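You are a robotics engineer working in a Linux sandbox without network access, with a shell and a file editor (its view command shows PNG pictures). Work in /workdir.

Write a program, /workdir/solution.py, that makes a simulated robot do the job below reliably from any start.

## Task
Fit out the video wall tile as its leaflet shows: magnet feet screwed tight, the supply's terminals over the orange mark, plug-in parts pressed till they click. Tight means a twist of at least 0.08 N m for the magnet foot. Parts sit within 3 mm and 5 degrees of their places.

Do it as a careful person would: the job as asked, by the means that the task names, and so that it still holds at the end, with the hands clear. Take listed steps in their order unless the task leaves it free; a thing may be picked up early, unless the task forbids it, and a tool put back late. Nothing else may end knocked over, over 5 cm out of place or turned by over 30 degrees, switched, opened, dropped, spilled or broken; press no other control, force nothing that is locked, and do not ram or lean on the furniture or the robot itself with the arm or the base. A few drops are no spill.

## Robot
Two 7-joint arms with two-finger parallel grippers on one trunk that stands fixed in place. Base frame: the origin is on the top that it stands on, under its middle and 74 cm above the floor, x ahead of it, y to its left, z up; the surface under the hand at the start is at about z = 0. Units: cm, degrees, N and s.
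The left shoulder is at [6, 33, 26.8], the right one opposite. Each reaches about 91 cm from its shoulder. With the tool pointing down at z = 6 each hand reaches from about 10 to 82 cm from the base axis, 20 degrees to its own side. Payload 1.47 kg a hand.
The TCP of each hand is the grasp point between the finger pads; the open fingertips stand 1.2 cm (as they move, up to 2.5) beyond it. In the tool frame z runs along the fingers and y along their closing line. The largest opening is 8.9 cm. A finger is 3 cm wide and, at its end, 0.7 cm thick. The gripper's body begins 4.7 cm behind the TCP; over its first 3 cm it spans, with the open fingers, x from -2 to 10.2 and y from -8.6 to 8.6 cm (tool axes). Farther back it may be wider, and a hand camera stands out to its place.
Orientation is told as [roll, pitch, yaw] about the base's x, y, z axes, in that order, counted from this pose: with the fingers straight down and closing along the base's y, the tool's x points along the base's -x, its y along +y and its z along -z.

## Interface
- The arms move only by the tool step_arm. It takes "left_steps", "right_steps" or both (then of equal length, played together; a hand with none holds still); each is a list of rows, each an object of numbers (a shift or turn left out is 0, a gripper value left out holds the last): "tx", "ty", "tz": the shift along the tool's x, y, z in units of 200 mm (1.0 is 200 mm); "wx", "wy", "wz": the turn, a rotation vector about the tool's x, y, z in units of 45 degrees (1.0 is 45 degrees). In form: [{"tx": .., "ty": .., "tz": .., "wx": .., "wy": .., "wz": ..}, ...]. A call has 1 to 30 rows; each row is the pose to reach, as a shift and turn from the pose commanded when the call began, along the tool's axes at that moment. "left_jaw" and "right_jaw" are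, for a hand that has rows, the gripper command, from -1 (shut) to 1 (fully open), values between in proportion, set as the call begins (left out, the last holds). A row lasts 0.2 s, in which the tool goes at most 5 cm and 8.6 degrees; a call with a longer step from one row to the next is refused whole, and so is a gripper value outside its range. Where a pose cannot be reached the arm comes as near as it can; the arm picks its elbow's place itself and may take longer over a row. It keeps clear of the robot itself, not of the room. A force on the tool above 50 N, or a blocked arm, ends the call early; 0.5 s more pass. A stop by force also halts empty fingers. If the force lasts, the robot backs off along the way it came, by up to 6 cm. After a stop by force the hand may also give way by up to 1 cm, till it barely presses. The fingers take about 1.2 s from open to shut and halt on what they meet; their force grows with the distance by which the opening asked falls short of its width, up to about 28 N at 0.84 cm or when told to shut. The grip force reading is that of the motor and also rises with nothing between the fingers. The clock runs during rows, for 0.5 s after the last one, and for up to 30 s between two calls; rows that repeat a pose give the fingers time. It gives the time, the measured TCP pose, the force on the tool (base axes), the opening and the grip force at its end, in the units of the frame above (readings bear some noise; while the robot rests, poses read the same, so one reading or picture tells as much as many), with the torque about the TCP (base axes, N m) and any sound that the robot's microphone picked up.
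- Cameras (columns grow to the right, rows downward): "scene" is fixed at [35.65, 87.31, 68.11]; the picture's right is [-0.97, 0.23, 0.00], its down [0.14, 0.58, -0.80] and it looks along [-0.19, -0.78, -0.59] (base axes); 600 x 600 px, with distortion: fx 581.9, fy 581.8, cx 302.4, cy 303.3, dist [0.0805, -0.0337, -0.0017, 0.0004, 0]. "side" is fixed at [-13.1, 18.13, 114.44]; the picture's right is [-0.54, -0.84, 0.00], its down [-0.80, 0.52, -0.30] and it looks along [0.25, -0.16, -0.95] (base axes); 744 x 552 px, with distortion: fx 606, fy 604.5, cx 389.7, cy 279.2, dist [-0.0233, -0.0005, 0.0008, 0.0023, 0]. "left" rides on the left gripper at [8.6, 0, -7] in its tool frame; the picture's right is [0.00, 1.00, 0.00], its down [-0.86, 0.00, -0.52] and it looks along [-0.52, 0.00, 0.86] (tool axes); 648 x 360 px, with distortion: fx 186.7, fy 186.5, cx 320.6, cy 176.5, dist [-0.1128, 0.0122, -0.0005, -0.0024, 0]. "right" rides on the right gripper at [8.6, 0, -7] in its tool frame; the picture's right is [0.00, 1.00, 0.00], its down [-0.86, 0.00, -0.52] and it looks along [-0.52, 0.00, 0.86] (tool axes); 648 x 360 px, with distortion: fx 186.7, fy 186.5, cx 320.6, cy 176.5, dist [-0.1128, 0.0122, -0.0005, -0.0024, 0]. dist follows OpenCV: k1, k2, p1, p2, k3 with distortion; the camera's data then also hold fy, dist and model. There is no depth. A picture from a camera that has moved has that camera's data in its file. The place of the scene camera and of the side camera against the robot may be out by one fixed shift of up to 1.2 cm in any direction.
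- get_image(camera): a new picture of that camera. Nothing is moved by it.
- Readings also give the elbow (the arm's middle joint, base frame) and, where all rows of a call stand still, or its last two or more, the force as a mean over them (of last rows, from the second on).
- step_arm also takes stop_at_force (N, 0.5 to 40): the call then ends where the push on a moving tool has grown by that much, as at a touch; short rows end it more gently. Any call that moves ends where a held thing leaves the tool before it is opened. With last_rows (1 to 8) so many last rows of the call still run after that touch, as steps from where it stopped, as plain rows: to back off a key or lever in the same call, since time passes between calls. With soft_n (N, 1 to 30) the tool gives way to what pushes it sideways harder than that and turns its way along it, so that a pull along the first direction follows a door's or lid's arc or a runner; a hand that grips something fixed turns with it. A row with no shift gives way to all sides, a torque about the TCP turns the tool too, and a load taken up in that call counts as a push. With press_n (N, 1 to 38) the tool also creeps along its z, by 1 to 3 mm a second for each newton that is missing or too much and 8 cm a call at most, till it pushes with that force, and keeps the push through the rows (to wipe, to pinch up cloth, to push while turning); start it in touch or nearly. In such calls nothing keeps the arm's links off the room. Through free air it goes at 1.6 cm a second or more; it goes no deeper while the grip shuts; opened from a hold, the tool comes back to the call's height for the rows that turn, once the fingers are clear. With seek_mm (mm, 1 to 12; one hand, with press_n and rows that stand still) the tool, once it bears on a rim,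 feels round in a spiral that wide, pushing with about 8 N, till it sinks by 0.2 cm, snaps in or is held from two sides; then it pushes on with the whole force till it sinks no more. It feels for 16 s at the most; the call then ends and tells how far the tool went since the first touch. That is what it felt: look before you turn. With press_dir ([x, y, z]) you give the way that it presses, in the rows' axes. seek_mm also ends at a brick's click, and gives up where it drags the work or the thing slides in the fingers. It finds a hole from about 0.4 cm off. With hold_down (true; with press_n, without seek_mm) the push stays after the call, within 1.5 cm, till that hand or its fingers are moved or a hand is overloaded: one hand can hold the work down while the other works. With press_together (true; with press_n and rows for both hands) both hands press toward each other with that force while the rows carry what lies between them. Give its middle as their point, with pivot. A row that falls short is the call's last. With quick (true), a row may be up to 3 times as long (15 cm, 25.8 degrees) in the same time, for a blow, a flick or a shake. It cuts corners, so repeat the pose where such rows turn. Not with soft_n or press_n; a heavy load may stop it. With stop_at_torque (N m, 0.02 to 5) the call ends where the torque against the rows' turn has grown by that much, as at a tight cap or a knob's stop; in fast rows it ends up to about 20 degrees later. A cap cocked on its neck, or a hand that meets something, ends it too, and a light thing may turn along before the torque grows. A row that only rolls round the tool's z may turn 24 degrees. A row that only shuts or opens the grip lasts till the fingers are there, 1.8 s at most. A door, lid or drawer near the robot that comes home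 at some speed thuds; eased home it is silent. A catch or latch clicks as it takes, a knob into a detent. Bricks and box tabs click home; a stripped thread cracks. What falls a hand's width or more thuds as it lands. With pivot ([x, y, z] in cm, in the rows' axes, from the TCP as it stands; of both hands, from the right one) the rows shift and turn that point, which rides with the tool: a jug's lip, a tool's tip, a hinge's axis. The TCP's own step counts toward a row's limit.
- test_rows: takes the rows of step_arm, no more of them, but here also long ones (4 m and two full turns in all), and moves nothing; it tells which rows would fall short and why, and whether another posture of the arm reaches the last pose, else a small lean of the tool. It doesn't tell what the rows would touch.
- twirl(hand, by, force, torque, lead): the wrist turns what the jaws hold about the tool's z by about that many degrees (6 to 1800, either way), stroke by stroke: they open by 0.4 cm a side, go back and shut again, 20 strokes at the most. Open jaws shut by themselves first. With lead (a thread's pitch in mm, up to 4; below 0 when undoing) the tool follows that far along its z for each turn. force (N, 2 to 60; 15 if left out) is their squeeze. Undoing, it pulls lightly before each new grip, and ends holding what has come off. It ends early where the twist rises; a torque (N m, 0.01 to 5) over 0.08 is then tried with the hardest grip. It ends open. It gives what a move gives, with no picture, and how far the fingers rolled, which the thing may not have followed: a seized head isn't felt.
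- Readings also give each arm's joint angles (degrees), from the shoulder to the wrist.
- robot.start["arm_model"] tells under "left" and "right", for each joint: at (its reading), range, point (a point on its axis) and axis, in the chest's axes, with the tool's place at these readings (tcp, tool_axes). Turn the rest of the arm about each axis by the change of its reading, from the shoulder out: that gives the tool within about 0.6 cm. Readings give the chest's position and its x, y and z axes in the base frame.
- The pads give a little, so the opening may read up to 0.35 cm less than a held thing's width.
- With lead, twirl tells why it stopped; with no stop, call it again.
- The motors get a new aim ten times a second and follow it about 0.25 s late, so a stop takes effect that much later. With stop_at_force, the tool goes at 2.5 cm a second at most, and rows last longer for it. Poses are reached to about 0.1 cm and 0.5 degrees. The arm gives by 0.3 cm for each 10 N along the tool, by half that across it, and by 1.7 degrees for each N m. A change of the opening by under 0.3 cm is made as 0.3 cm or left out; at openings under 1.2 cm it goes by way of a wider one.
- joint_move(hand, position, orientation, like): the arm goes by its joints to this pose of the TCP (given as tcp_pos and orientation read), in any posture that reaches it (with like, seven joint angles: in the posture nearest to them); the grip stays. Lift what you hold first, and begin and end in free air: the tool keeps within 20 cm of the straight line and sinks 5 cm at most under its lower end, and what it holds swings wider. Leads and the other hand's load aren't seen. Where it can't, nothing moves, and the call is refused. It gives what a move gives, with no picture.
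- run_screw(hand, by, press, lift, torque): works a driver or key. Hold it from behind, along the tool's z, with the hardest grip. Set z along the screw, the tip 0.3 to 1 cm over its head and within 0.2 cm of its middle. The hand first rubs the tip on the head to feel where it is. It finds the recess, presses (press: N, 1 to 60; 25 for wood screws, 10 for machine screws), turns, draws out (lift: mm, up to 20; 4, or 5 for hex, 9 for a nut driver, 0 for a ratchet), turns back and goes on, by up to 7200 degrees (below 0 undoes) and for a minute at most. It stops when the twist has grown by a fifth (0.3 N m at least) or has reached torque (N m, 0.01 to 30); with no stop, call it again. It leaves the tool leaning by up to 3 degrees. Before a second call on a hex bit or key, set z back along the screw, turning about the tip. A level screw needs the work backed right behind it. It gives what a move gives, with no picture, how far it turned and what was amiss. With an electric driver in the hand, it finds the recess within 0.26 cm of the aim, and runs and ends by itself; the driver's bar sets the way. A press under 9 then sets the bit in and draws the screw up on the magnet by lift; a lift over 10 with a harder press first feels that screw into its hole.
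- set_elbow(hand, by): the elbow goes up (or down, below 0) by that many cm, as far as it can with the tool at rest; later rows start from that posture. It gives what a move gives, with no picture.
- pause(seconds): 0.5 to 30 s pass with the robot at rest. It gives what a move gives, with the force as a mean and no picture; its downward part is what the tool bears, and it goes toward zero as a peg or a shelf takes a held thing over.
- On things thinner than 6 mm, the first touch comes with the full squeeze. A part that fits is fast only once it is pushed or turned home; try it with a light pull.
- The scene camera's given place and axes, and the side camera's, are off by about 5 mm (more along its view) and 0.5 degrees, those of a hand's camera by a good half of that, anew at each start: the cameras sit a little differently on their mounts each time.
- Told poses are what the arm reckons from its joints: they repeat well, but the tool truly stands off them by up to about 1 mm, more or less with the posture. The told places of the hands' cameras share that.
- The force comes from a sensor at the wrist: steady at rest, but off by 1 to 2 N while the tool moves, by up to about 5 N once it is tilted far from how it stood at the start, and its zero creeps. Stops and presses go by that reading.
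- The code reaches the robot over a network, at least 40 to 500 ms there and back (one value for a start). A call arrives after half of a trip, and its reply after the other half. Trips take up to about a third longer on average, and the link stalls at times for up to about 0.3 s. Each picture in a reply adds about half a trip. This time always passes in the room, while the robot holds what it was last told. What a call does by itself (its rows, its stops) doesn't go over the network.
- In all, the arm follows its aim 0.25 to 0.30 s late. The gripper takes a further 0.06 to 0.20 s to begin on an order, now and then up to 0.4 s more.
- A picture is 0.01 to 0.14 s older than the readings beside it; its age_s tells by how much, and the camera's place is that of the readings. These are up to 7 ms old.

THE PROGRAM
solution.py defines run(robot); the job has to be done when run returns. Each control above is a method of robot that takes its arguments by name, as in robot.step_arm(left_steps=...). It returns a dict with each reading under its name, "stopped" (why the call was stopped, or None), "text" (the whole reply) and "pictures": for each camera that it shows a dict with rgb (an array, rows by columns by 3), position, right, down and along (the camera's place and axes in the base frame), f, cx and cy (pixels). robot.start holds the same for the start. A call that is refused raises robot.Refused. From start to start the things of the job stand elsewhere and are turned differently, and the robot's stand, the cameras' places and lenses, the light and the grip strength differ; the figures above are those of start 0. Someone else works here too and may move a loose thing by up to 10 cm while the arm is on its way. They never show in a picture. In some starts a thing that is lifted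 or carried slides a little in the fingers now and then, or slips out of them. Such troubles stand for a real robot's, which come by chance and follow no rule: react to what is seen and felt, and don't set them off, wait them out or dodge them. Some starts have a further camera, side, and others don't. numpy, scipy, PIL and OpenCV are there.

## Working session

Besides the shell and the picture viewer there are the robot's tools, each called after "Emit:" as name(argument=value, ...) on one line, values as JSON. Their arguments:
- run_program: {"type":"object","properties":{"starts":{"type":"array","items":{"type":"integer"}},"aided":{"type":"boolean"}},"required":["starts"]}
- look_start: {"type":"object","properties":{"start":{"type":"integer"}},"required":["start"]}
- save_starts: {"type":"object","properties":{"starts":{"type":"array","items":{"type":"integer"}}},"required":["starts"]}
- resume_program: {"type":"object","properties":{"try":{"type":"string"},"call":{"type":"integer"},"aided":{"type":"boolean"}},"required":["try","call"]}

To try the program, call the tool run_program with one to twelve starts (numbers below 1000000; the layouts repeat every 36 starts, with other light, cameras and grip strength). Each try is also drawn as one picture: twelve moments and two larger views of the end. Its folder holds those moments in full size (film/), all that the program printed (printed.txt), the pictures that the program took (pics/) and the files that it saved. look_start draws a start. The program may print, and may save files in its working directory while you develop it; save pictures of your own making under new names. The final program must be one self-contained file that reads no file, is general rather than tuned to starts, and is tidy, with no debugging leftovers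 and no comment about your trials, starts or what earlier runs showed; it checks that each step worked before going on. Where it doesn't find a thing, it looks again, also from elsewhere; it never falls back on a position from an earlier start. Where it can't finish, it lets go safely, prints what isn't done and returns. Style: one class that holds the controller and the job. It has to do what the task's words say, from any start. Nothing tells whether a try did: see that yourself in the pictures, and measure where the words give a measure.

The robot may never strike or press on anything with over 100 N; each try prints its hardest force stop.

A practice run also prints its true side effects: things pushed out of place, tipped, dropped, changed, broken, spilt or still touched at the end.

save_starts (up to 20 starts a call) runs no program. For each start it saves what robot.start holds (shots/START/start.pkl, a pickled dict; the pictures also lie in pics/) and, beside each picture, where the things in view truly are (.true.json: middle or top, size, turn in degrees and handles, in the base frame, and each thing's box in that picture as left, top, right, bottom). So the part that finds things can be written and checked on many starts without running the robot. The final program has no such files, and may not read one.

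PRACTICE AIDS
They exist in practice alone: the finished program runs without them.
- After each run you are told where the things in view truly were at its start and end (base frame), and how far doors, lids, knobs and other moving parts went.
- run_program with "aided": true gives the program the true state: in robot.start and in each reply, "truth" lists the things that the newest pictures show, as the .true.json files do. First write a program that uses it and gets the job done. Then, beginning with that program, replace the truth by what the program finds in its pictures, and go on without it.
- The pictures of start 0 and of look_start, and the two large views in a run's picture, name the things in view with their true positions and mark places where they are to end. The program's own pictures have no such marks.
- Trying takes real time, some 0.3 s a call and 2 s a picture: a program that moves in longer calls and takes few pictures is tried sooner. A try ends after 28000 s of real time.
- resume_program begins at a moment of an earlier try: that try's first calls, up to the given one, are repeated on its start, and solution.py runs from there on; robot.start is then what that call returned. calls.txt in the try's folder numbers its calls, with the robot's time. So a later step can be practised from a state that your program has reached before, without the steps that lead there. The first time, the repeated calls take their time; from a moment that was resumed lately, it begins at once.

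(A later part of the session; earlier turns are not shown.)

```bash
cd /workdir && cat src/f_motion.py
```

```text
    # ------------------------------------------------------------------ kinematics

    def read_arm(self, hand):
        """The arm's joint axes and spheres, turned back to zero joint angles."""
        model = self.state["arm_model"][hand]
        frame = pose(self.state["chest position"], np.array(self.state["chest axes"]).T)
        directions, points = [], []
        for axis, point, angle in zip(model["axis"], model["point"], model["at"]):
            directions.append(frame[:3, :3] @ unit(axis))
            points.append(carry(frame, point))
            frame = frame @ pose(point) @ pose(turn=rot(axis, -angle)) @ pose(-np.array(point))
        tool = frame @ pose(model["tcp"], Rotation.from_matrix(np.array(model["tool_axes"]).T).as_matrix())
        mirror = np.array([1, 1 if hand == "right" else -1, 1])
        balls = np.array([(*(points[0] + centre * mirror), radius, link) for link, first, last, radius in LINKS
                          for centre in np.linspace(first, last, 2 + int(np.linalg.norm(np.subtract(first, last)) / 6))])
        cross = np.array([np.cross(np.eye(3), axis) for axis in directions])
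        return Record(axes=np.array(directions), points=np.array(points), tool=tool, cross=cross,
                      limits=np.array(model["range"]), balls=balls[:, :4], links=balls[:, 4].astype(int))

    def link_frames(self, hand, joints):
        arm = self.arms[hand]
        angles = np.radians(np.atleast_2d(joints))[..., None, None]
        steps = np.zeros(angles.shape[:2] + (4, 4))
        steps[..., :3, :3] = np.eye(3) + np.sin(angles) * arm.cross + (1 - np.cos(angles)) * (arm.cross @ arm.cross)
        steps[..., :3, 3] = arm.points - (steps[..., :3, :3] @ arm.points[..., None])[..., 0]
        steps[..., 3, 3] = 1
        frames = np.tile(np.eye(4), (len(steps), 8, 1, 1))
        for joint in range(7):
            frames[:, joint + 1] = frames[:, joint] @ steps[:, joint]
        return frames

    def forward(self, hand, joints):
        return self.link_frames(hand, joints)[:, 7] @ self.arms[hand].tool

    def inverse(self, hand, goals, joints, swivel=1.0):
        """Joint angles for tool poses, from seeds; also tells which were reached within the joints' ranges."""
        arm = self.arms[hand]
        goals = np.broadcast_to(goals, (len(joints), 4, 4))
        joints, missed = np.array(joints, float), np.ones(len(joints))
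        mobility = np.array([1, 1, swivel, 1, 1, 1, 1])
        busy = np.arange(len(joints))
        for _ in range(30):
            frames = self.link_frames(hand, joints[busy])
            tool = frames[:, 7] @ arm.tool
            turn = goals[busy, :3, :3] @ tool[:, :3, :3].transpose(0, 2, 1)
            error = np.c_[(goals[busy, :3, 3] - tool[:, :3, 3]) / 30, Rotation.from_matrix(turn).as_rotvec()]
            missed[busy] = np.linalg.norm(error, axis=1)
            direction = (frames[:, :7, :3, :3] @ arm.axes[..., None])[..., 0]
            point = (frames[:, :7, :3, :3] @ arm.points[..., None])[..., 0] + frames[:, :7, :3, 3]
            lever = np.cross(direction, tool[:, None, :3, 3] - point) / 30
            jacobian = np.concatenate([lever, direction], 2) * mobility[:, None]
            error *= np.minimum(1, 0.6 / np.maximum(missed[busy], 1e-9))[:, None]
            square = jacobian.transpose(0, 2, 1) @ jacobian + 0.002 * np.eye(6)
            joints[busy] += np.degrees((jacobian @ np.linalg.solve(square, error[..., None]))[..., 0]) * mobility
            joints[busy, :6] = np.clip(joints[busy, :6], arm.limits[:6, 0] + 4, arm.limits[:6, 1] - 4)
            busy = busy[missed[busy] > 1e-3]
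            if not len(busy):
                break
        joints[:, 6] = (joints[:, 6] + 180) % 360 - 180
        return joints, (missed < 3e-3) & (np.abs(joints[:, 6]) < arm.limits[6, 1] - 12)

    def postures(self, hand, goals, flips=FLIPS):
        """Elbow-up joint angles for tool poses, and which are in reach. Near the arm's own foot the wrist flips over."""
        arm, goals = self.arms[hand], np.reshape(goals, (-1, 4, 4))
        sense = np.sign(arm.axes[0, 2])

        def solve(seeds, targets):
            rolled = self.forward(hand, seeds)[:, :3, :3].transpose(0, 2, 1) @ targets[:, :3, :3]
            seeds[:, 6] = sense * heading((rolled[:, 0, 0] + rolled[:, 1, 1], rolled[:, 1, 0] - rolled[:, 0, 1]))
            found, reached = self.inverse(hand, targets, seeds, 0.12)
            return found, np.where(reached, self.strain(found), np.inf)

        wrist = goals[:, :3, 3] - 24.7 * goals[:, :3, 2] - arm.points[0]
        bearing, reach, still = sense * heading(wrist.T), np.hypot(wrist[:, 0], wrist[:, 1]), np.zeros(len(goals))
        joints, strain = solve(np.c_[bearing, np.interp(reach, (20, 70), (-45, 50)), still,
                                     np.interp(reach, (20, 70), (165, 60)), still, still + 65, still], goals)
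        for flip in flips:
            near = np.flatnonzero((reach < 26) & (strain > 2))
            if len(near):
                seeds = np.tile(flip, (len(near), 1))
                seeds[:, 0] += bearing[near]
                flipped, other = solve(seeds, goals[near])
                better = other < strain[near]
                joints[near[better]], strain[near[better]] = flipped[better], other[better]
        return joints, np.isfinite(strain)

    def home_postures(self, hand):
        """Where an arm waits: high and out to its own side, or turned to the back to leave all the room."""
        arm = self.arms[hand]
        homes = self.postures(hand, [pose(arm.points[0] + (reach, 0, 12), rot("z", 180) @ DOWN) for reach in (34, 42)])[0]
        homes[:, 0] = np.sign(arm.axes[0, 2] * arm.points[0, 1]) * np.array([60, 157])
        return homes

    def strain(self, joints):
        """How awkward postures are: near a joint's end, stretched out, or with a straight or flipped wrist."""
        joints = np.abs(np.atleast_2d(joints))
        return (np.maximum(joints[:, 6] - 125, 0) / 35 + np.maximum(joints[:, 3] - 160, 0) / 10
                + np.interp(joints[:, 3], (25, 42, 55), (5, 0.65, 0)) + np.maximum(30 - joints[:, 5], 0) / 15
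                + joints[:, 2] / 90 + np.clip(joints[:, 4] - 90, 0, 40) / 40 + np.maximum(joints[:, 4] - 150, 0) / 15)

    def failures_near(self, hand, joints):
        """For each posture, how often a step has failed in one like it; less so if the hand was rolled another way."""
        near = [np.abs(joints - failed) < 9 for failed in self.failed[hand]]
        return sum(0.7 * alike.all(-1) + 0.3 * alike[..., :6].all(-1) for alike in near)

    # ------------------------------------------------------------------ clearance

    def hand_spheres(self, hand, width=None):
        """Spheres in the tool frame of the gripper at an opening, or else of it as it is and of what it holds."""
        balls = [finger_spheres(self.width(hand) if width is None else width), HAND_BODY + (0, 0, 0, 0.4)]
        part = self.held[hand] if width is None else None
        if part is not None:
            own = part.kind.balls
            balls.append(np.c_[carry(part.in_hand, own[:, :3]), own[:, 3]])
        return np.vstack(balls)

    def arm_spheres(self, hand, joints, width=None):
        """Centres, radii and link numbers of all spheres of an arm; the hand counts as link 7."""
        arm, own = self.arms[hand], self.hand_spheres(hand, width)
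        points = np.vstack([arm.balls[:, :3], carry(arm.tool, own[:, :3])])
        links = np.r_[arm.links, [7] * len(own)]
        frames = self.link_frames(hand, joints)[:, links]
        centres = (frames[..., :3, :3] @ points[..., None])[..., 0] + frames[..., :3, 3]
        return centres, np.r_[arm.balls[:, 3], own[:, 3]], links

    def arm_clearance(self, hand, joints, other, width=None):
        """Gap between an arm and the other one."""
        centres, radii, links = self.arm_spheres(hand, joints, width)
        far, far_radii, far_links = self.arm_spheres(OTHER[hand], other)
        return sphere_gaps(centres[:, links >= 2], radii[links >= 2], far, far_radii + BERTH * (far_links <= 2))

    def robot_clearance(self, hand, joints, width=None, other=None):
        """Gap between an arm and itself and the other arm (at its present or at given joint angles)."""
        centres, radii, links = self.arm_spheres(hand, joints, width)
        outer, inner = links >= 5, links <= 2
        return np.minimum(
            self.arm_clearance(hand, joints, self.joints(OTHER[hand]) if other is None else other, width),
            sphere_gaps(centres[:, outer], radii[outer], centres[:, inner], radii[inner] + BERTH * (links[inner] == 0)))

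    def best_clearance(self, hand, joints, width):
        """Gap between an arm and itself and the other arm once that has made way."""
        return self.robot_clearance(hand, joints, width, self.homes[OTHER[hand]][1])

    def room_clearance(self, hand, joints, blocks, width=None):
        """Gap between an arm and some blocks and the trunk."""
        centres, radii, links = self.arm_spheres(hand, joints, width)
        moving = links >= 3
        return np.minimum((box_distances(centres[:, moving], blocks) - (radii + (links < 7))[moving]).min(axis=1),
                          sphere_gaps(centres[:, links >= 2], radii[links >= 2], TRUNK[:, :3], TRUNK[:, 3]))

    def clearance(self, hand, joints, blocks, width=None, other=None):
        return np.minimum(self.room_clearance(hand, joints, blocks, width),
                          self.robot_clearance(hand, joints, width, other))

    def room(self):
        """The wall behind the leaflet, the leaflet and the neighbour's work."""
        if self.tile is None:
            return [block(np.eye(4), (42, -200, 0), (200, 200, 27)), block(np.eye(4), (62, -200, 0), (200, 200, 200))]
        return [block(self.tile, (36.3, -200, 0), (200, 200, 200)),
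                block(self.leaflet @ LEAFLET_LEAN, (-0.2, -21.2, 0), (0.6, 21.2, 30.8)),
                block(self.leaflet, (10, -17, 0), (20, 17, 17)), block(self.tile, (-10.9, 45.8, 0), (0, 57, 1.2)),
                block(self.tile, (-8, 49.5, 0), (8.5, 57, 3.5)), block(self.tile, (-25, 57.5, 0), (40, 200, 13)),
                block(self.tile, (14, 57.5, 0), (40, 200, 27))]

    def obstacles(self, table=3.0, tile=5.5):
        """What a travelling arm keeps away from, with the table and the tile taken to be so high."""
        blocks = self.room() + [block(np.eye(4), (-200, -200, -50), (200, 200, table))]
        return blocks + ([] if self.tile is None else [block(self.tile, (-13.8, -13.8, 0), (13.8, 13.8, tile))])

    # ------------------------------------------------------------------ moving

    def joints(self, hand):
        return np.array(self.state[hand + "_joint angles"], float)

    def tool(self, hand):
        turn = Rotation.from_euler("xyz", self.state[hand + "_orientation"], degrees=True).as_matrix()
        return pose(self.state[hand + "_tcp_pos"], turn @ DOWN)

    def width(self, hand):
        return float(self.state[hand + "_width"])

    def force(self, hand):
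        return np.array(self.state[hand + "_wrist_force"], float)

    def call(self, name, **arguments):
        self.state = getattr(self.robot, name)(**arguments)
        self.sounds += str(self.state.get("heard", ""))
        for hand, part in self.held.items():
            if part and (self.width(hand) < max(0.6 * part.width - 0.1, part.asked + 0.1)
                         or f"({hand} hand): the held thing left" in (self.state["stopped"] or "")):
                self.held[hand], self.slipped_at = None, self.tool(hand)[:3, 3]
                self.upset.append(part.kind.name)
                # It may still dangle from the fingertips, and must not be carried off.
                self.set_jaws(hand, part.width + PLAY[2])
                raise Setback("it slipped out of the fingers")
        return self.state

    def rows(self, hand, goal, speed, turn_speed=7.5):
        """Rows of a straight move from the measured pose; speeds are per row."""
        step = inv(self.tool(hand)) @ goal
        shift, turn = step[:3, 3], Rotation.from_matrix(step[:3, :3]).as_rotvec(degrees=True)
        count = int(np.clip(np.ceil(max(np.linalg.norm(shift) / speed, np.linalg.norm(turn) / turn_speed)), 1, 28))
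        values = np.r_[shift / 20, turn / 45]
        return [dict(zip(("tx", "ty", "tz", "wx", "wy", "wz"), map(float, values * row / count)))
                for row in range(1, count + 1)]

    def glide(self, hand, goal, speed=3.0, opening=None, **options):
        """A straight move; tells whether the tool arrived."""
        options[hand + "_steps"] = self.rows(hand, goal, speed)
        if opening is not None:
            options[hand + "_jaw"] = float(np.clip(2 * opening / OPEN - 1, -1, 1))
        stopped = self.call("step_arm", **options)["stopped"]
        distance, angle = gap(self.tool(hand), goal)
        return not stopped and distance < 0.3 and angle < 2

    def can_glide(self, hand, *goals):
        steps = [self.rows(hand, goal, np.inf, np.inf)[-1] for goal in goals]
        return "fall short" not in self.robot.test_rows(**{hand + "_steps": steps})["text"]

    def set_jaws(self, hand, opening):
        self.call("step_arm", **{hand + "_steps": [{}], hand + "_jaw": float(np.clip(2 * opening / OPEN - 1, -1, 1))})

    def route(self, hand, start, goal, spread):
        """Postures to pass through on straight lines in joint space, or None."""
        blocks = self.obstacles()
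        ends = self.clearance(hand, np.array([start, goal]), blocks)

        def clear(first, second):
            line = np.linspace(first, second, 3 + int(np.abs((second - first) * (1, 1, .5, .7, .4, .4, .2)).max() / 2.5))
            line = line[1:-1]
            tools = self.forward(hand, np.vstack([line, start, goal]))
            away = [np.linalg.norm(tools[:-2, :3, 3] - end[:3, 3], axis=1) for end in tools[-2:]]
            need = np.minimum.reduce([np.full(len(line), 2.2), ends[0] - 0.5 + 0.15 * away[0],
                                      ends[1] - 0.5 + 0.15 * away[1]])
            return (all((self.clearance(hand, line[first_row::4], blocks) >= need[first_row::4]).all()
                        for first_row in range(min(4, len(line)))) and (tools[:-2, 2, 2] < 0.3).all())

        if not self.held[hand] and clear(start, goal):
            return [goal]
        seeds = np.linspace(start, goal, 5)
        straight = self.forward(hand, seeds)
        straight[:, :3, 3] = np.linspace(straight[0, :3, 3], straight[-1, :3, 3], 5)
        lifted, reached = self.inverse(hand, np.vstack([pose((0, 0, up)) @ straight for up in (2, 6, 14)]), np.vstack([seeds] * 3))
        share = self.random.uniform(-0.15, 1.15, (300 * spread, 1))
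        extra = start + share * (goal - start) + self.random.normal(size=(len(share), 7)) * (22, 18, 6, 18, 12, 16, 50) * spread
        limits = self.arms[hand].limits
        nodes = np.vstack([lifted[reached], self.homes[hand], np.clip(extra, limits[:, 0] + 12, limits[:, 1] - 8)])
        nodes = nodes[self.clearance(hand, nodes, blocks) > 2.2][:60 * spread]
        nodes = np.vstack([start, goal, nodes])
        length = np.linalg.norm((nodes[:, None] - nodes) * (1, 1, 1, 1, .6, .6, .3), axis=2) + 25
        if self.held[hand]:
            heights = self.forward(hand, (nodes[:, None] + nodes).reshape(-1, 7) / 2)[:, 2, 3].reshape(length.shape)
            length += 15 * np.maximum(np.maximum(heights, heights.diagonal()) - 16, 0)
        chain = shortest(length, lambda first, second: clear(nodes[first], nodes[second]), 400 * spread)
        return chain and list(nodes[chain])

    def low_road(self, hand, path):
        """A path brought down to just over what lies below, so that a part that slips does not fall far."""
        line = path[:1]
        for node in path[1:]:
            length = max(gap(*self.forward(hand, [line[-1], node]))[0] / 6, np.abs(node - line[-1]).max() / 45)
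            line += list(np.linspace(line[-1], node, 5 + 4 * int(length))[1:])
        tools, sinking = self.forward(hand, line), np.abs(np.array(line)[:, 5]) > 20
        outlines = [carry(thing.place, thing.body.corners) for thing in self.holders + self.fitted + self.loose]
        blocks = self.obstacles(0, 2.3) + [block(pose((0, 0, -1.1)), points.min(0), points.max(0)) for points in outlines]
        while sinking.any():
            joints, reached = self.inverse(hand, pose((0, 0, -0.5)) @ tools[sinking], np.array(line)[sinking])
            sinking[sinking] = reached & (self.clearance(hand, joints, blocks) > 2)
            tools[sinking, 2, 3] -= 0.5
        tools[:, 2, 3] = ndimage.maximum_filter(tools[:, 2, 3], 9)
        joints, reached = self.inverse(hand, tools, line)
        safe = self.clearance(hand, joints, blocks) > np.minimum(self.clearance(hand, line, blocks), 2) - 0.5
        return ((reached & safe).all() and self.follow(hand, joints[::4], path[-1], blocks)
                or self.follow(hand, path[:-1], path[-1], blocks) or path)

    def follow(self, hand, road, goal, blocks):
        """The postures in which a held part goes along a road to a goal, or None.

        A foot is carried aslant, so that it falls on its side if it slips and does not come down on its stud.
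        """
        part, stages = self.held[hand], [[node] for node in road]
        for stage in stages if part.kind.joint == "screwed" else ():
            options, reached = self.leanings(hand, stage[0], LEANS)
            stage += list(options[reached & (self.elbow_room(hand, options, blocks) > 1.5)])
        nodes = np.vstack([self.joints(hand), goal, *stages])
        number = np.r_[0, len(road) - 1, np.repeat(range(len(road)), [len(stage) for stage in stages])]
        apart = np.abs(number[:, None] - number)
        effort = np.abs((nodes[:, None] - nodes) * (1, 1, 1, 1, .6, .6, .3)).max(2) + 12 + 20 * apart
        first, second = np.nonzero((apart < 2) & (effort < 100))
        upright = (self.forward(hand, (nodes[first] + nodes[second]) / 2) @ part.in_hand)[:, 2, 2]
        length = np.where(apart < 2, 9 * effort, np.inf)
        length[first, second] = effort[first, second] * np.interp(upright, (0.55, 0.75, 1), (1, 4, 5))

        def clear(*leg):
            gaps = self.clearance(hand, np.linspace(*nodes[list(leg)], 2 + int(effort[leg] / 6)), blocks)
            return gaps.min() > min(gaps[0], gaps[-1], 2) - 0.8

        chain = shortest(length + 12 * self.strain(nodes), clear, 80)
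        self.note("road", len(road), chain and np.degrees(np.arccos((self.forward(hand, nodes[chain]) @ part.in_hand)[:, 2, 2].clip(-1, 1))).round(), chain and (self.forward(hand, nodes[chain]) @ part.in_hand)[:, 2, 3].round(), (self.forward(hand, road) @ part.in_hand)[:, 2, 3].round()) if part.kind.joint == "screwed" else None
        return chain and list(nodes[chain])

    def leanings(self, hand, joints, directions):
        """Postures that turn the axis of a held foot along some directions, the higher the more it leans."""
        in_hand = self.held[hand].in_hand
        place = self.forward(hand, joints)[0] @ in_hand
        leans = np.arccos(np.clip([place[2, 2], *directions[:, 2]], -1, 1))
        turns = [rot(np.cross(place[:3, 2], axis), np.degrees(np.arccos(min(place[:3, 2] @ axis, 1)))) for axis in directions]
        tools = [pose(place[:3, 3] + 1.9 * (lean - leans[0]) * Z, turn @ place[:3, :3]) for lean, turn in zip(leans[1:], turns)]
        options, reached = self.inverse(hand, tools @ inv(in_hand), [joints] * len(tools))
        return options, reached & (np.abs(options - joints).max(1) < 110)

    def elbow_room(self, hand, joints, blocks):
        """The clearance of some postures, counting a wider berth round the robot."""
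        return np.minimum(self.room_clearance(hand, joints, blocks), self.robot_clearance(hand, joints) - 2.5)

    def hop(self, hand, first, second, goal=None):
        """Goes by the joints, in halves where the tool would swing wide.

        A short stretch that the robot refuses is tried as a straight move.
        """
        line, span = self.forward(hand, np.linspace(first, second, 9)), np.abs(second - first).max()
        places, halfway, goal = line[:, :3, 3], (first + second) / 2, line[-1] if goal is None else goal
        swing = np.linalg.norm(places - np.linspace(places[0], places[-1], 9), axis=1).max()
        if swing < 12 and places[:, 2].min() > places[[0, -1], 2].min() - 3:
            try:
                self.call("joint_move", hand=hand, position=goal[:3, 3].tolist(), orientation=orientation(goal),
                          like=second.tolist())
            except self.robot.Refused:
                self.note("refused", hand, goal[:3, 3], first, span)
                if span >= 20:
                    return self.hop(hand, first, halfway) and self.hop(hand, halfway, second, goal)
                if not self.can_glide(hand, goal):
                    return False
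                self.glide(hand, goal, 2)
            return not self.state["stopped"] and gap(self.tool(hand), goal)[0] < 1
        return self.hop(hand, first, halfway) and self.hop(hand, halfway, second, goal)

    def travel(self, hand, joints, goal=None):
        """Takes an arm to a posture through free air; tells whether it got there."""
        start, part = self.joints(hand), self.held[hand]
        if part and part.kind.joint == "screwed" and part.in_hand[2, 2] < -0.9:
            # The way is planned for the foot upright; it is leant over along that way afterwards.
            upright, reached = self.leanings(hand, start, Z[None])
            start = upright[0] if reached[0] and self.elbow_room(hand, upright, self.room())[0] > 0 else start
        if part and self.forward(hand, start)[0, 2, 2] < -0.65:
            start = self.inverse(hand, self.forward(hand, start) @ LOW_HOVER, [start])[0][0]
        path = self.route(hand, start, joints, 1) or self.route(hand, start, joints, 2)
        if path and part:
            path = self.low_road(hand, [start] + path)
        if path and all(self.hop(hand, self.joints(hand), node, goal if node is path[-1] else None) for node in path):
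            return True
        self.note("no travel", hand, bool(path), joints)
        self.failed[hand].append(joints)
        return False

    def waits_at(self, hand):
        """The home posture that an arm is in, if any."""
        return [home for home in self.homes[hand] if np.abs(self.joints(hand) - home).max() < 14]

    def send_home(self, hand, home):
        return np.abs(self.joints(hand) - home).max() < 14 or self.travel(hand, home)

    def go(self, hand, joints, goal=None, home=None):
        """Travels once the other arm has made way; if that one is shut in, this one makes way first."""
        other = OTHER[hand]
        lower = self.inverse(hand, self.forward(hand, joints) @ inv(HOVER), [joints])[0]
        homes = self.waits_at(other) + list(self.homes[other]) if home is None else [home]
        home = max(homes, key=lambda home: min(self.arm_clearance(hand, np.vstack([joints, lower]), home).min(), 5))
        return ((self.send_home(other, home) or self.send_home(hand, self.homes[hand][0]) and self.send_home(other, home))
                and self.travel(hand, joints, goal))
```

```bash
cd /workdir && cat src/a_head.py src/e_class.py src/h_find.py
```

```text
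"""Fits out the video wall tile in the order of its leaflet.

Units are cm, degrees and N. Poses are 4 x 4 matrices in the robot's base frame.
"""
import itertools
from types import SimpleNamespace as Record

import cv2
import numpy as np
from scipy import ndimage
from scipy.sparse import csgraph
from scipy.spatial.transform import Rotation

HANDS = ("right", "left")
OTHER = {"left": "right", "right": "left"}
OPEN = 8.88
DOWN = np.diag([-1.0, 1.0, -1.0])
# How much wider than a part the jaws open, as far as there is room.
PLAY = (1.5, 0.9, 0.36)

# Capsules of the right arm at zero joint angles, from its shoulder: link, two ends, radius.
LINKS = (
    (0, (0, 0, -26.5), (0, 0, -12), 6.1), (0, (1.5, 0, -24), (1.5, 0, -14), 5.2), (1, (0, 0, -8), (0, 0, 0), 4.8), (1, (0, 3, 0), (0, 5, 0), 4.8),
    (2, (0, 9, 0), (0, 9, 9), 4.6), (2, (0, 5, 11), (0, 0, 11), 4.6), (2, (0, 0, 15), (0, 0, 19), 4.6),
    (3, (2, 0, 23), (5.2, 0, 29.3), 4.5), (4, (5.2, -5, 29.3), (5.2, -9, 29.3), 4.5),
    (4, (2.5, -9, 33), (-2.5, -8, 39), 4.2), (4, (-2.5, -3, 39), (-2.5, 0, 40), 4.2),
    (5, (-2.5, 0, 44), (-2.5, 0, 49), 4.1), (5, (-2.5, -3, 53), (-2.5, -6.5, 59), 2.8),
    (5, (-2.5, -5, 63.5), (-2.5, 1.5, 63.5), 4.0), (6, (-6, 1, 63.5), (-10.1, 0, 63), 4.0),
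    (6, (-10.1, 0, 66.5), (-10.1, 0, 70.5), 4.0))
# The robot itself keeps this far from the arms' feet and shoulders.
BERTH = 1.4
# Postures for work near an arm's own foot, with the wrist flipped over. With the elbow low, it has room to twirl.
FLIPS = [(1.1 * swivel, -20, -swivel, 158, 145, -33, 0) for swivel in (50, 70, 92)]
LOW_FLIPS = [(100.0, -58, -77, 160, 112, -66, 0)]
# Spheres of the gripper's body and camera in the tool frame.
HAND_BODY = np.array(
    [(0, y, -7.2, 2.7) for y in (-2.8, 0, 2.8)] + [(0, y, z, 3.7) for y in (-1.8, 1.8) for z in (-11, -14)]
    + [(-4, 0, -10.8, 2.5), (9.2, 0, -8.2, 2.1), (6.6, 0, -10.8, 1.2), (0, 4.6, -17, 1.6), (0, -4.6, -17, 1.6)])
# Spheres of the trunk, and of the plugs at the feet of the arms.
TRUNK = np.array([(0, 0, 2, 5.2), (0, 0, 6, 4.6), (5.2, 1.2, 9.5, 3), (5.2, -1.2, 9.5, 3), (-6, 0, 9, 4.2)]
                 + [(-0.19 * z + 2, 0, z, 2.8) for z in range(12, 92, 4)] + [(-2, y, 2, 3.6) for y in (-34, 32)])


def rot(axis, degrees):
    """Rotation matrix about 'x', 'y', 'z' or a vector."""
    vector = np.eye(3)["xyz".index(axis)] if isinstance(axis, str) else unit(axis)
    return Rotation.from_rotvec(vector * np.radians(degrees)).as_matrix()


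def unit(vector):
    vector = np.asarray(vector, float)
    return vector / np.maximum(np.linalg.norm(vector, axis=-1, keepdims=True), 1e-12)


def pose(place=(0, 0, 0), turn=None):
    matrix = np.eye(4)
    matrix[:3, 3] = place
    if turn is not None:
        matrix[:3, :3] = turn
    return matrix


def flat(x, y, z, yaw):
    return pose((x, y, z), rot("z", yaw))


def axes(x, z):
    """Rotation matrix with the given x and z axes."""
    return np.column_stack([unit(x), np.cross(unit(z), unit(x)), unit(z)])


def inv(matrix):
    return pose(-matrix[:3, 3] @ matrix[:3, :3], matrix[:3, :3].T)


def carry(matrix, points):
    return np.asarray(points, float) @ matrix[:3, :3].T + matrix[:3, 3]


def twist(step):
    """Pose from a shift and a rotation vector in radians."""
    return pose(step[:3], Rotation.from_rotvec(step[3:]).as_matrix())


def gap(first, second):
    """Distance and angle between two poses."""
    cosine = (np.trace(first[:3, :3].T @ second[:3, :3]) - 1) / 2
    return np.linalg.norm(first[:3, 3] - second[:3, 3]), np.degrees(np.arccos(np.clip(cosine, -1, 1)))


def heading(vector):
    return np.degrees(np.arctan2(vector[1], vector[0]))


def orientation(tool):
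    """Roll, pitch and yaw of a tool pose as the robot counts them."""
    turn = tool[:3, :3] @ DOWN
    yaw = heading(turn[:, 0])
    rest = rot("z", -yaw) @ turn
    return [float(angle) for angle in (heading(rest[1, 1:] * (1, -1)), heading(rest[::2, 0] * (1, -1)), yaw)]


def tip_depth(width):
    """How far the fingertips stand beyond the TCP at an opening."""
    return 2.54 - 0.0235 * (width - 1.5) ** 2


def finger_spheres(width):
    tip, inner = tip_depth(width), width / 2
    one = [(x, inner + 0.35, tip - 0.3, 0.36) for x in np.linspace(-1.2, 1.2, 6)]
    one += [(x, inner + 0.62, tip - z, 0.68) for x in (-0.95, 0, 0.95) for z in (1.35, 2.3, 3.3)]
    one += [(x, inner + 0.8, tip - 4.7, 0.95) for x in (-0.6, 0.6)]
    one += [(0, inner + 2.4, tip - 5.8, 1.2), (0, min(inner + 4.2, 7.6), tip - 7.4, 1.2)]
    return np.vstack([one, np.array(one) * (1, -1, 1, 1)])


def block(frame, low, high):
    """An obstacle: the box between two corners of a frame."""
    low, high = np.array(low, float), np.array(high, float)
    return inv(frame @ pose((low + high) / 2)), np.abs(high - low) / 2


def box_distances(points, blocks):
    """Signed distance of each point to the nearest block."""
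    flat_points = points.reshape(-1, 3)
    nearest = np.full(len(flat_points), 99.0)
    for to_box, half in blocks:
        beyond = np.abs(carry(to_box, flat_points)) - half
        inside = np.minimum(np.maximum(np.maximum(beyond[:, 0], beyond[:, 1]), beyond[:, 2]), 0)
        np.maximum(beyond, 0, out=beyond)
        np.minimum(nearest, np.sqrt(np.einsum("ij,ij->i", beyond, beyond)) + inside, out=nearest)
    return nearest.reshape(points.shape[:-1])


def shortest(length, clear, tries):
    """The shortest chain from node 0 to node 1 whose legs are all clear, or None."""
    checked = set()
    for _ in range(tries):
        cost, before = csgraph.dijkstra(length, indices=0, return_predecessors=True)
        if np.isinf(cost[1]):
            break
        chain = [1]
        while chain[-1]:
            chain.append(before[chain[-1]])
        for leg in zip(chain[1:], chain):
            if leg not in checked and not clear(*leg):
                length[leg] = length[leg[::-1]] = np.inf
                break
            checked.add(leg)
        else:
            return chain[-2::-1]
    return None


def sphere_gaps(centres, radii, others, other_radii):
    """Smallest gap between two sets of spheres, for each of n postures."""
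    square = ((centres ** 2).sum(-1)[..., None] + (others ** 2).sum(-1)[..., None, :]
              - 2 * centres @ np.swapaxes(others, -1, -2))
    return (np.sqrt(np.maximum(square, 0)) - radii[:, None] - other_radii).min(axis=(-1, -2))



class Setback(Exception):
    """A step did not work."""


class TileFitter:
    """Finds the tile and its parts with the hand cameras and fits them one after the other."""

    def __init__(self, robot):
        self.robot = robot
        self.state = robot.start
        self.random = np.random.default_rng(0)
        self.arms = {hand: self.read_arm(hand) for hand in HANDS}
        self.homes = {hand: self.home_postures(hand) for hand in HANDS}
        self.cameras = {hand: self.read_camera(hand) for hand in HANDS}
        self.held = dict.fromkeys(HANDS)
        self.failed = {hand: [] for hand in HANDS}
        self.tile = self.leaflet = None
        self.holders, self.loose, self.fitted, self.album = [], [], [], []
        self.upset, self.phantoms, self.misses = [], [], []
        self.slipped_at, self.setbacks, self.searches = None, 0, 0
        self.sounds, self.unloaded = "", np.zeros(3)

    def log(self, *words):
        print(f"[{self.state['time']:.0f} s]", *words)


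    # ------------------------------------------------------------------ finding things

    def find_tile(self):
        """Finds the tile from high up, then measures it and the leaflet from near."""
        for spot in ((32, -15), (32, -40), (32, 10), (32, -65), (32, 35), (50, -15), (15, -15)):
            view = self.look_at((*spot, 0), 44)
            for find in search(scan(view, [], spot, 90), TILE_REST, 0.45)[:2] if view else []:
                near = self.look_at(carry(find.place, (-4, 0, 2)), 30) or view
                place, support = align(TILE, find.place, [near], (1, 1, 0, 0, 0, 6), reaches=(8, 6, 4, 3, 2, 1.5))
                if support > 0.45:
                    face, support = align(LEAFLET, place @ pose((15.9, 0, 0)) @ LEAFLET_LEAN, [near, view],
                                          (1.5, 1.5, 0, 0, 0, 2), reaches=(12, 8, 5, 3, 2))
                    self.tile, self.leaflet = place, face @ inv(LEAFLET_LEAN)
                    return
        raise Setback("the tile is not to be found")

    def fixed_things(self):
        return [Record(body=TILE, place=self.tile), Record(body=FIXTURE, place=self.tile),
                Record(body=LEAFLET_STAND, place=self.leaflet)] + self.fitted

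    def ground_things(self):
        return self.fixed_things() + self.holders

    def on_bench(self, points):
        """Which points lie over this job's part of the table."""
        local = carry(inv(self.tile), points)
        posts = np.min([np.linalg.norm((points - arm.points[0])[:, :2], axis=1) for arm in self.arms.values()], axis=0)
        return ((points[:, 0] > -4.8) & (local[:, 0] < 36) & (local[:, 1] > -56) & (local[:, 1] < 52)
                & (np.abs(local[:, :2]).max(1) > 12.5) & (posts > 6.5))

    def on_bench_or_tile(self, points):
        return self.on_bench(points) | (np.abs(carry(inv(self.tile), points)[..., :2]).max(-1) < 16)

    def rests_of(self, *kinds):
        return [rest for made in kinds for rest in made.rests + made.fallen * (made.name in self.upset)]

    def detect(self, looks, size, rests, known, least, within=None):
        """The things in squares of some views. What explains most of a picture is believed first."""
        finds, believed = [], []
        for view, centre in looks:
            patch = scan(view, known, centre, size, within or self.on_bench)
            finds += [find for rest in rests for find in search(patch, rest, min(least, 0.42))]
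        for find in sorted(finds, key=lambda find: -find.gain):
            ray = middle(find) + np.outer(np.arange(-2, 3, 0.4), unit(find.view.camera[:3, 3] - middle(find)))
            if (box_distances(ray, blocks_of(believed)).min() > 0.3 and box_distances(middle(find), self.room()) > 0.2
                    and all(np.linalg.norm(middle(find) - middle(thing)) > 1.5 for thing in believed)):
                find.place = align(find.body, find.place, [find.view], (0.4, 0.4, 0, 0, 0, 8), reaches=(3, 2, 1.5))[0]
                find.like = likeness(find.view, find.body, find.place, known)
                if find.like > least:
                    believed.append(find)
        return believed

    def detect_parts(self, looks, size, sought=None):
        """The parts in some views. For one that has fallen, the tile is searched too and less likeness will do."""
        known = self.ground_things()
        finds = self.detect(looks, size, self.rests_of(*filter(self.free_seats, PARTS)), known, 0.56)
        if sought and sought.name in self.upset:
            others = known + [find for find in finds if find.kind is not sought]
            faint = self.detect(looks, size, self.rests_of(sought), others, 0.33, self.on_bench_or_tile)
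            finds += [find for find in faint if box_distances(middle(find), blocks_of(finds)) > 1
                      and box_distances(middle(find), blocks_of(self.fitted)) > 0]
            for find in self.in_seats(sought):
                find.like = max(likeness(view, find.body, find.place, known) for view, _ in looks)
                finds += [find] if find.like > 0.45 else []
        return self.discount(finds)

    def in_seats(self, made):
        """Parts of a kind as they would stand loose in the mouths of its free sockets."""
        return [Record(kind=made, rest=made.rests[0], body=made.body, like=1.9, traced=True, seat=seat,
                       place=pose((0, 0, 0.6 * made.rim)) @ self.tile @ seat) for seat in self.free_seats(made)]

    def others(self, part):
        """The loose parts beside one: of each kind the likeliest finds, as many as are still to be fitted."""
        finds = [thing for thing in sorted(self.loose, key=lambda thing: -thing.like) if thing is not part and thing.like > 0.5]
        return [thing for made in PARTS for thing in
                [thing for thing in finds if thing.kind is made][:max(len(self.free_seats(made)) - (part.kind is made), 0)]]

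    def discount(self, finds):
        """Lowers the belief in finds where a closer look has shown nothing before."""
        for find, (made, point) in itertools.product(finds, self.phantoms):
            find.like *= 0.8 if find.kind is made and np.linalg.norm((middle(find) - point)[:2]) < 1.5 else 1
        return sorted(finds, key=lambda find: -find.like)

    def find_holders(self, looks):
        """Takes the best match for each holder; one found earlier stays unless the new match is nearly as good."""
        known = self.fixed_things()
        finds = [find for view, centre in looks for patch in [scan(view, known, centre, 44, self.on_bench)]
                 for rest in self.rests_of(*HOLDERS) for find in search(patch, rest, 0.6)]
        for find in finds:
            find.place, support = align(find.body, find.place, [find.view], (1, 1, 0, 0, 0, 8), reaches=(8, 5, 3, 2, 1.5))
            find.like = support + likeness(find.view, find.body, find.place, known)
        ranked = sorted(self.holders + finds, key=lambda find: find.like - 0.2 * any(find is old for old in self.holders))
        self.holders = list({holder.kind.name: holder for holder in ranked if holder.like > 1.2}.values())

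    def survey(self, spots, sought=None):
        """Looks at spots given in the tile's frame and notes all that lies about."""
        points = [carry(self.tile, (*spot, 0)) for spot in spots]
        looks = [(view, point) for point in points for view in [self.look_at(point, 30)] if view]
        self.find_holders(looks)
        self.loose, self.album = self.detect_parts(looks, 44, sought), self.album or looks

    def trace(self, made, near):
        """Takes pictures of the first survey again: what has turned up since may be a part that has got lost."""
        added, finds = self.fitted + [thing for thing in self.loose if thing.kind is not made and thing.like > 1], []
        for old, point in sorted(self.album, key=lambda look: np.linalg.norm(look[1] - near)):
            view = self.see_again(old)
            if view:
                patch = since(old, scan(view, self.ground_things() + added, point, 44, self.on_bench_or_tile), added)
                fresh = [find for rest in self.rests_of(made) for find in search(patch, rest, 0.2)]
                for find in fresh:
                    find.like, find.traced = find.score * (1 + unit(view.camera[:3, 3] - middle(find))[2]), True
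                finds += self.discount(fresh)
            if max((find.like for find in finds), default=0) > 1.4:
                break
        traced = []
        for find in sorted(finds, key=lambda find: -find.like):
            if len(traced) < 2 and box_distances(middle(find), blocks_of(traced)) > 1.5:
                traced.append(find)
        self.note("traced", *[(*middle(find).round(1), find.like) for find in traced])
        self.loose = traced + [thing for thing in self.loose
                               if thing.kind is not made or box_distances(middle(thing), blocks_of(traced)) > 1]

    def examine(self, thing):
        """Finds a part anew in near views, and how it rests. One that was traced is sure to be near its spot."""
        first = self.look_at(middle(thing), 19) or self.look_at(middle(thing), 27) or self.look_at(middle(thing), 38)
        if first is None:
            thing.like -= 0.3
            raise Setback("no camera gets a view of it")
        traced, finds = getattr(thing, "traced", False), self.detect_parts([(first, middle(thing))], 30, thing.kind)
        finds = [find for find in finds if np.linalg.norm((middle(find) - middle(thing))[:2]) < 13]
        thing.like = likeness(first, thing.body, thing.place, self.ground_things()) - 0.15
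        part = min([thing] + [find for find in finds if find.kind is thing.kind],
                   key=lambda find: np.linalg.norm((middle(find) - middle(thing))[:2]) - (4 if traced else 30) * find.like)
        finds = [part] + [find for find in finds if box_distances(middle(find), blocks_of([part])) > 0.3]
        self.loose = [find for find in finds if find is not part] + [
            old for old in self.loose if old is not thing and box_distances(middle(old), blocks_of(finds)) > 0.7]
        views = [first]
        for _ in range(2):
            view = self.look_at(middle(part), 17, [first.hand], views) or self.look_at(middle(part), 20, unlike=views)
            views += [view] if view else []
            fit = self.measure(part, views)
            if fit.score > 1.35 and not fit.tilted or fit.score < 0.7:
                break
        if fit.score < 1.05 - 0.2 * traced - 0.01 * self.setbacks:
            self.phantoms.append((part.kind, middle(part)))
            raise Setback("it is not where it was thought to be")
        part.rest, part.body, part.place, part.tilted = fit.rest, fit.rest.body, fit.place, fit.tilted
        part.like, part.traced, part.score = 0.8 - 0.02 * self.setbacks, traced, fit.score
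        self.loose = [part] + [thing for thing in self.loose
                               if box_distances(carry(thing.place, thing.body.core), blocks_of([part])).min() > 0]
        return part

    def measure(self, part, views):
        """Tries each way that a part may rest against some views; gives the one that fits best."""
        known, solid = self.ground_things() + self.others(part), blocks_of(self.fixed_things()[:2] + self.holders)
        solid += self.room()

        def tried(rest, place, freedom, tilted=False):
            place, support = align(rest.body, place, views, freedom, place[:3, :3] if tilted else np.eye(3),
                                   (7, 5, 3, 2, 1.5) if tilted else (5, 3, 2, 1.5))
            looks = np.mean([likeness(view, rest.body, place, known) for view in views])
            points = carry(place, rest.body.points)
            on_table = abs(points[:, 2].min()) < 0.05
            borne = points[:, 2].min() > -0.3 and box_distances(points - (0, 0, 0.45), blocks_of(known)).min() < 0
            core = carry(place, rest.body.core)
            buried = box_distances(core, solid).min() < -0.05
            impossible = box_distances(core, blocks_of(self.fitted)).min() < -0.05 or box_distances(core.mean(0), solid) < -0.1
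            return Record(rest=rest, place=place, tilted=tilted,
                          score=support + looks - 0.06 * tilted - 0.3 * (not (borne or on_table and not tilted))
                          - 0.4 * buried - impossible)

        sight = views[0].camera[:3, 3] - middle(part)
        lowest = carry(part.place, part.body.corners)[:, 2].min()
        places = [pose(sight * (height - lowest) / sight[2]) @ part.place for height in np.arange(0, lowest + 3, 0.3)]
        likeliest = max(places, key=lambda place: likeness(views[-1], part.body, place, known))
        trials = [tried(rest, place @ inv(part.rest.pose) @ flat(0, 0, 0, yaw) @ rest.pose,
                        (0.4, 0.4, rise, 0, 0, 12 if rest.period else 0))
                  for place, rise in ((places[0], 0), (likeliest, 0.3)) for rest in self.rests_of(part.kind)
                  for yaw in range(0, rest.period or 1, 90 if rest is part.rest or part.rest.period else 30)]
        best = max(trials, key=lambda trial: trial.score)
        trials += [tried(best.rest, best.place @ pose(shift * X), (0.4, 0.4, 0.1, 0, 0, 5))
                   for shift in (-1.6, -0.8, 0.8, 1.6) if part.body.radius > 3.5]
        trials.sort(key=lambda trial: -trial.score)
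        leans = [np.eye(3)] + [rot(axis, angle) for axis in "xy" for angle in (-35, -17, 17, 35)]
        freedom = (0.4, 0.4, 0.4, 10, 10, 0 if len(part.kind.turns) > 2 else 10)
        for level in trials[:1 if trials[0].score > 1.45 else 3]:
            centre = pose(carry(level.place, level.rest.body.middle), (level.place @ inv(level.rest.pose))[:3, :3])
            for lean in leans[:1 if trials[0].score > 1.45 else None]:
                place = centre @ pose(turn=lean) @ inv(centre) @ level.place
                sunk = min(carry(place, level.rest.body.corners)[:, 2].min(), 0)
                trial = tried(level.rest, pose(-sight * sunk / sight[2]) @ place, freedom, True)
                trials += [trial] if gap(trial.place, level.place)[1] > 4 else []
        best = max(trials, key=lambda trial: trial.score)
        self.note("measured", [best.rest is r for r in self.rests_of(part.kind)].index(True), carry(best.place, best.rest.body.middle), np.sort([t.score for t in trials])[::-1][:3], "TILTED" * best.tilted, np.degrees(np.arccos(best.place[2, 2].clip(-1, 1))))
        return best
```

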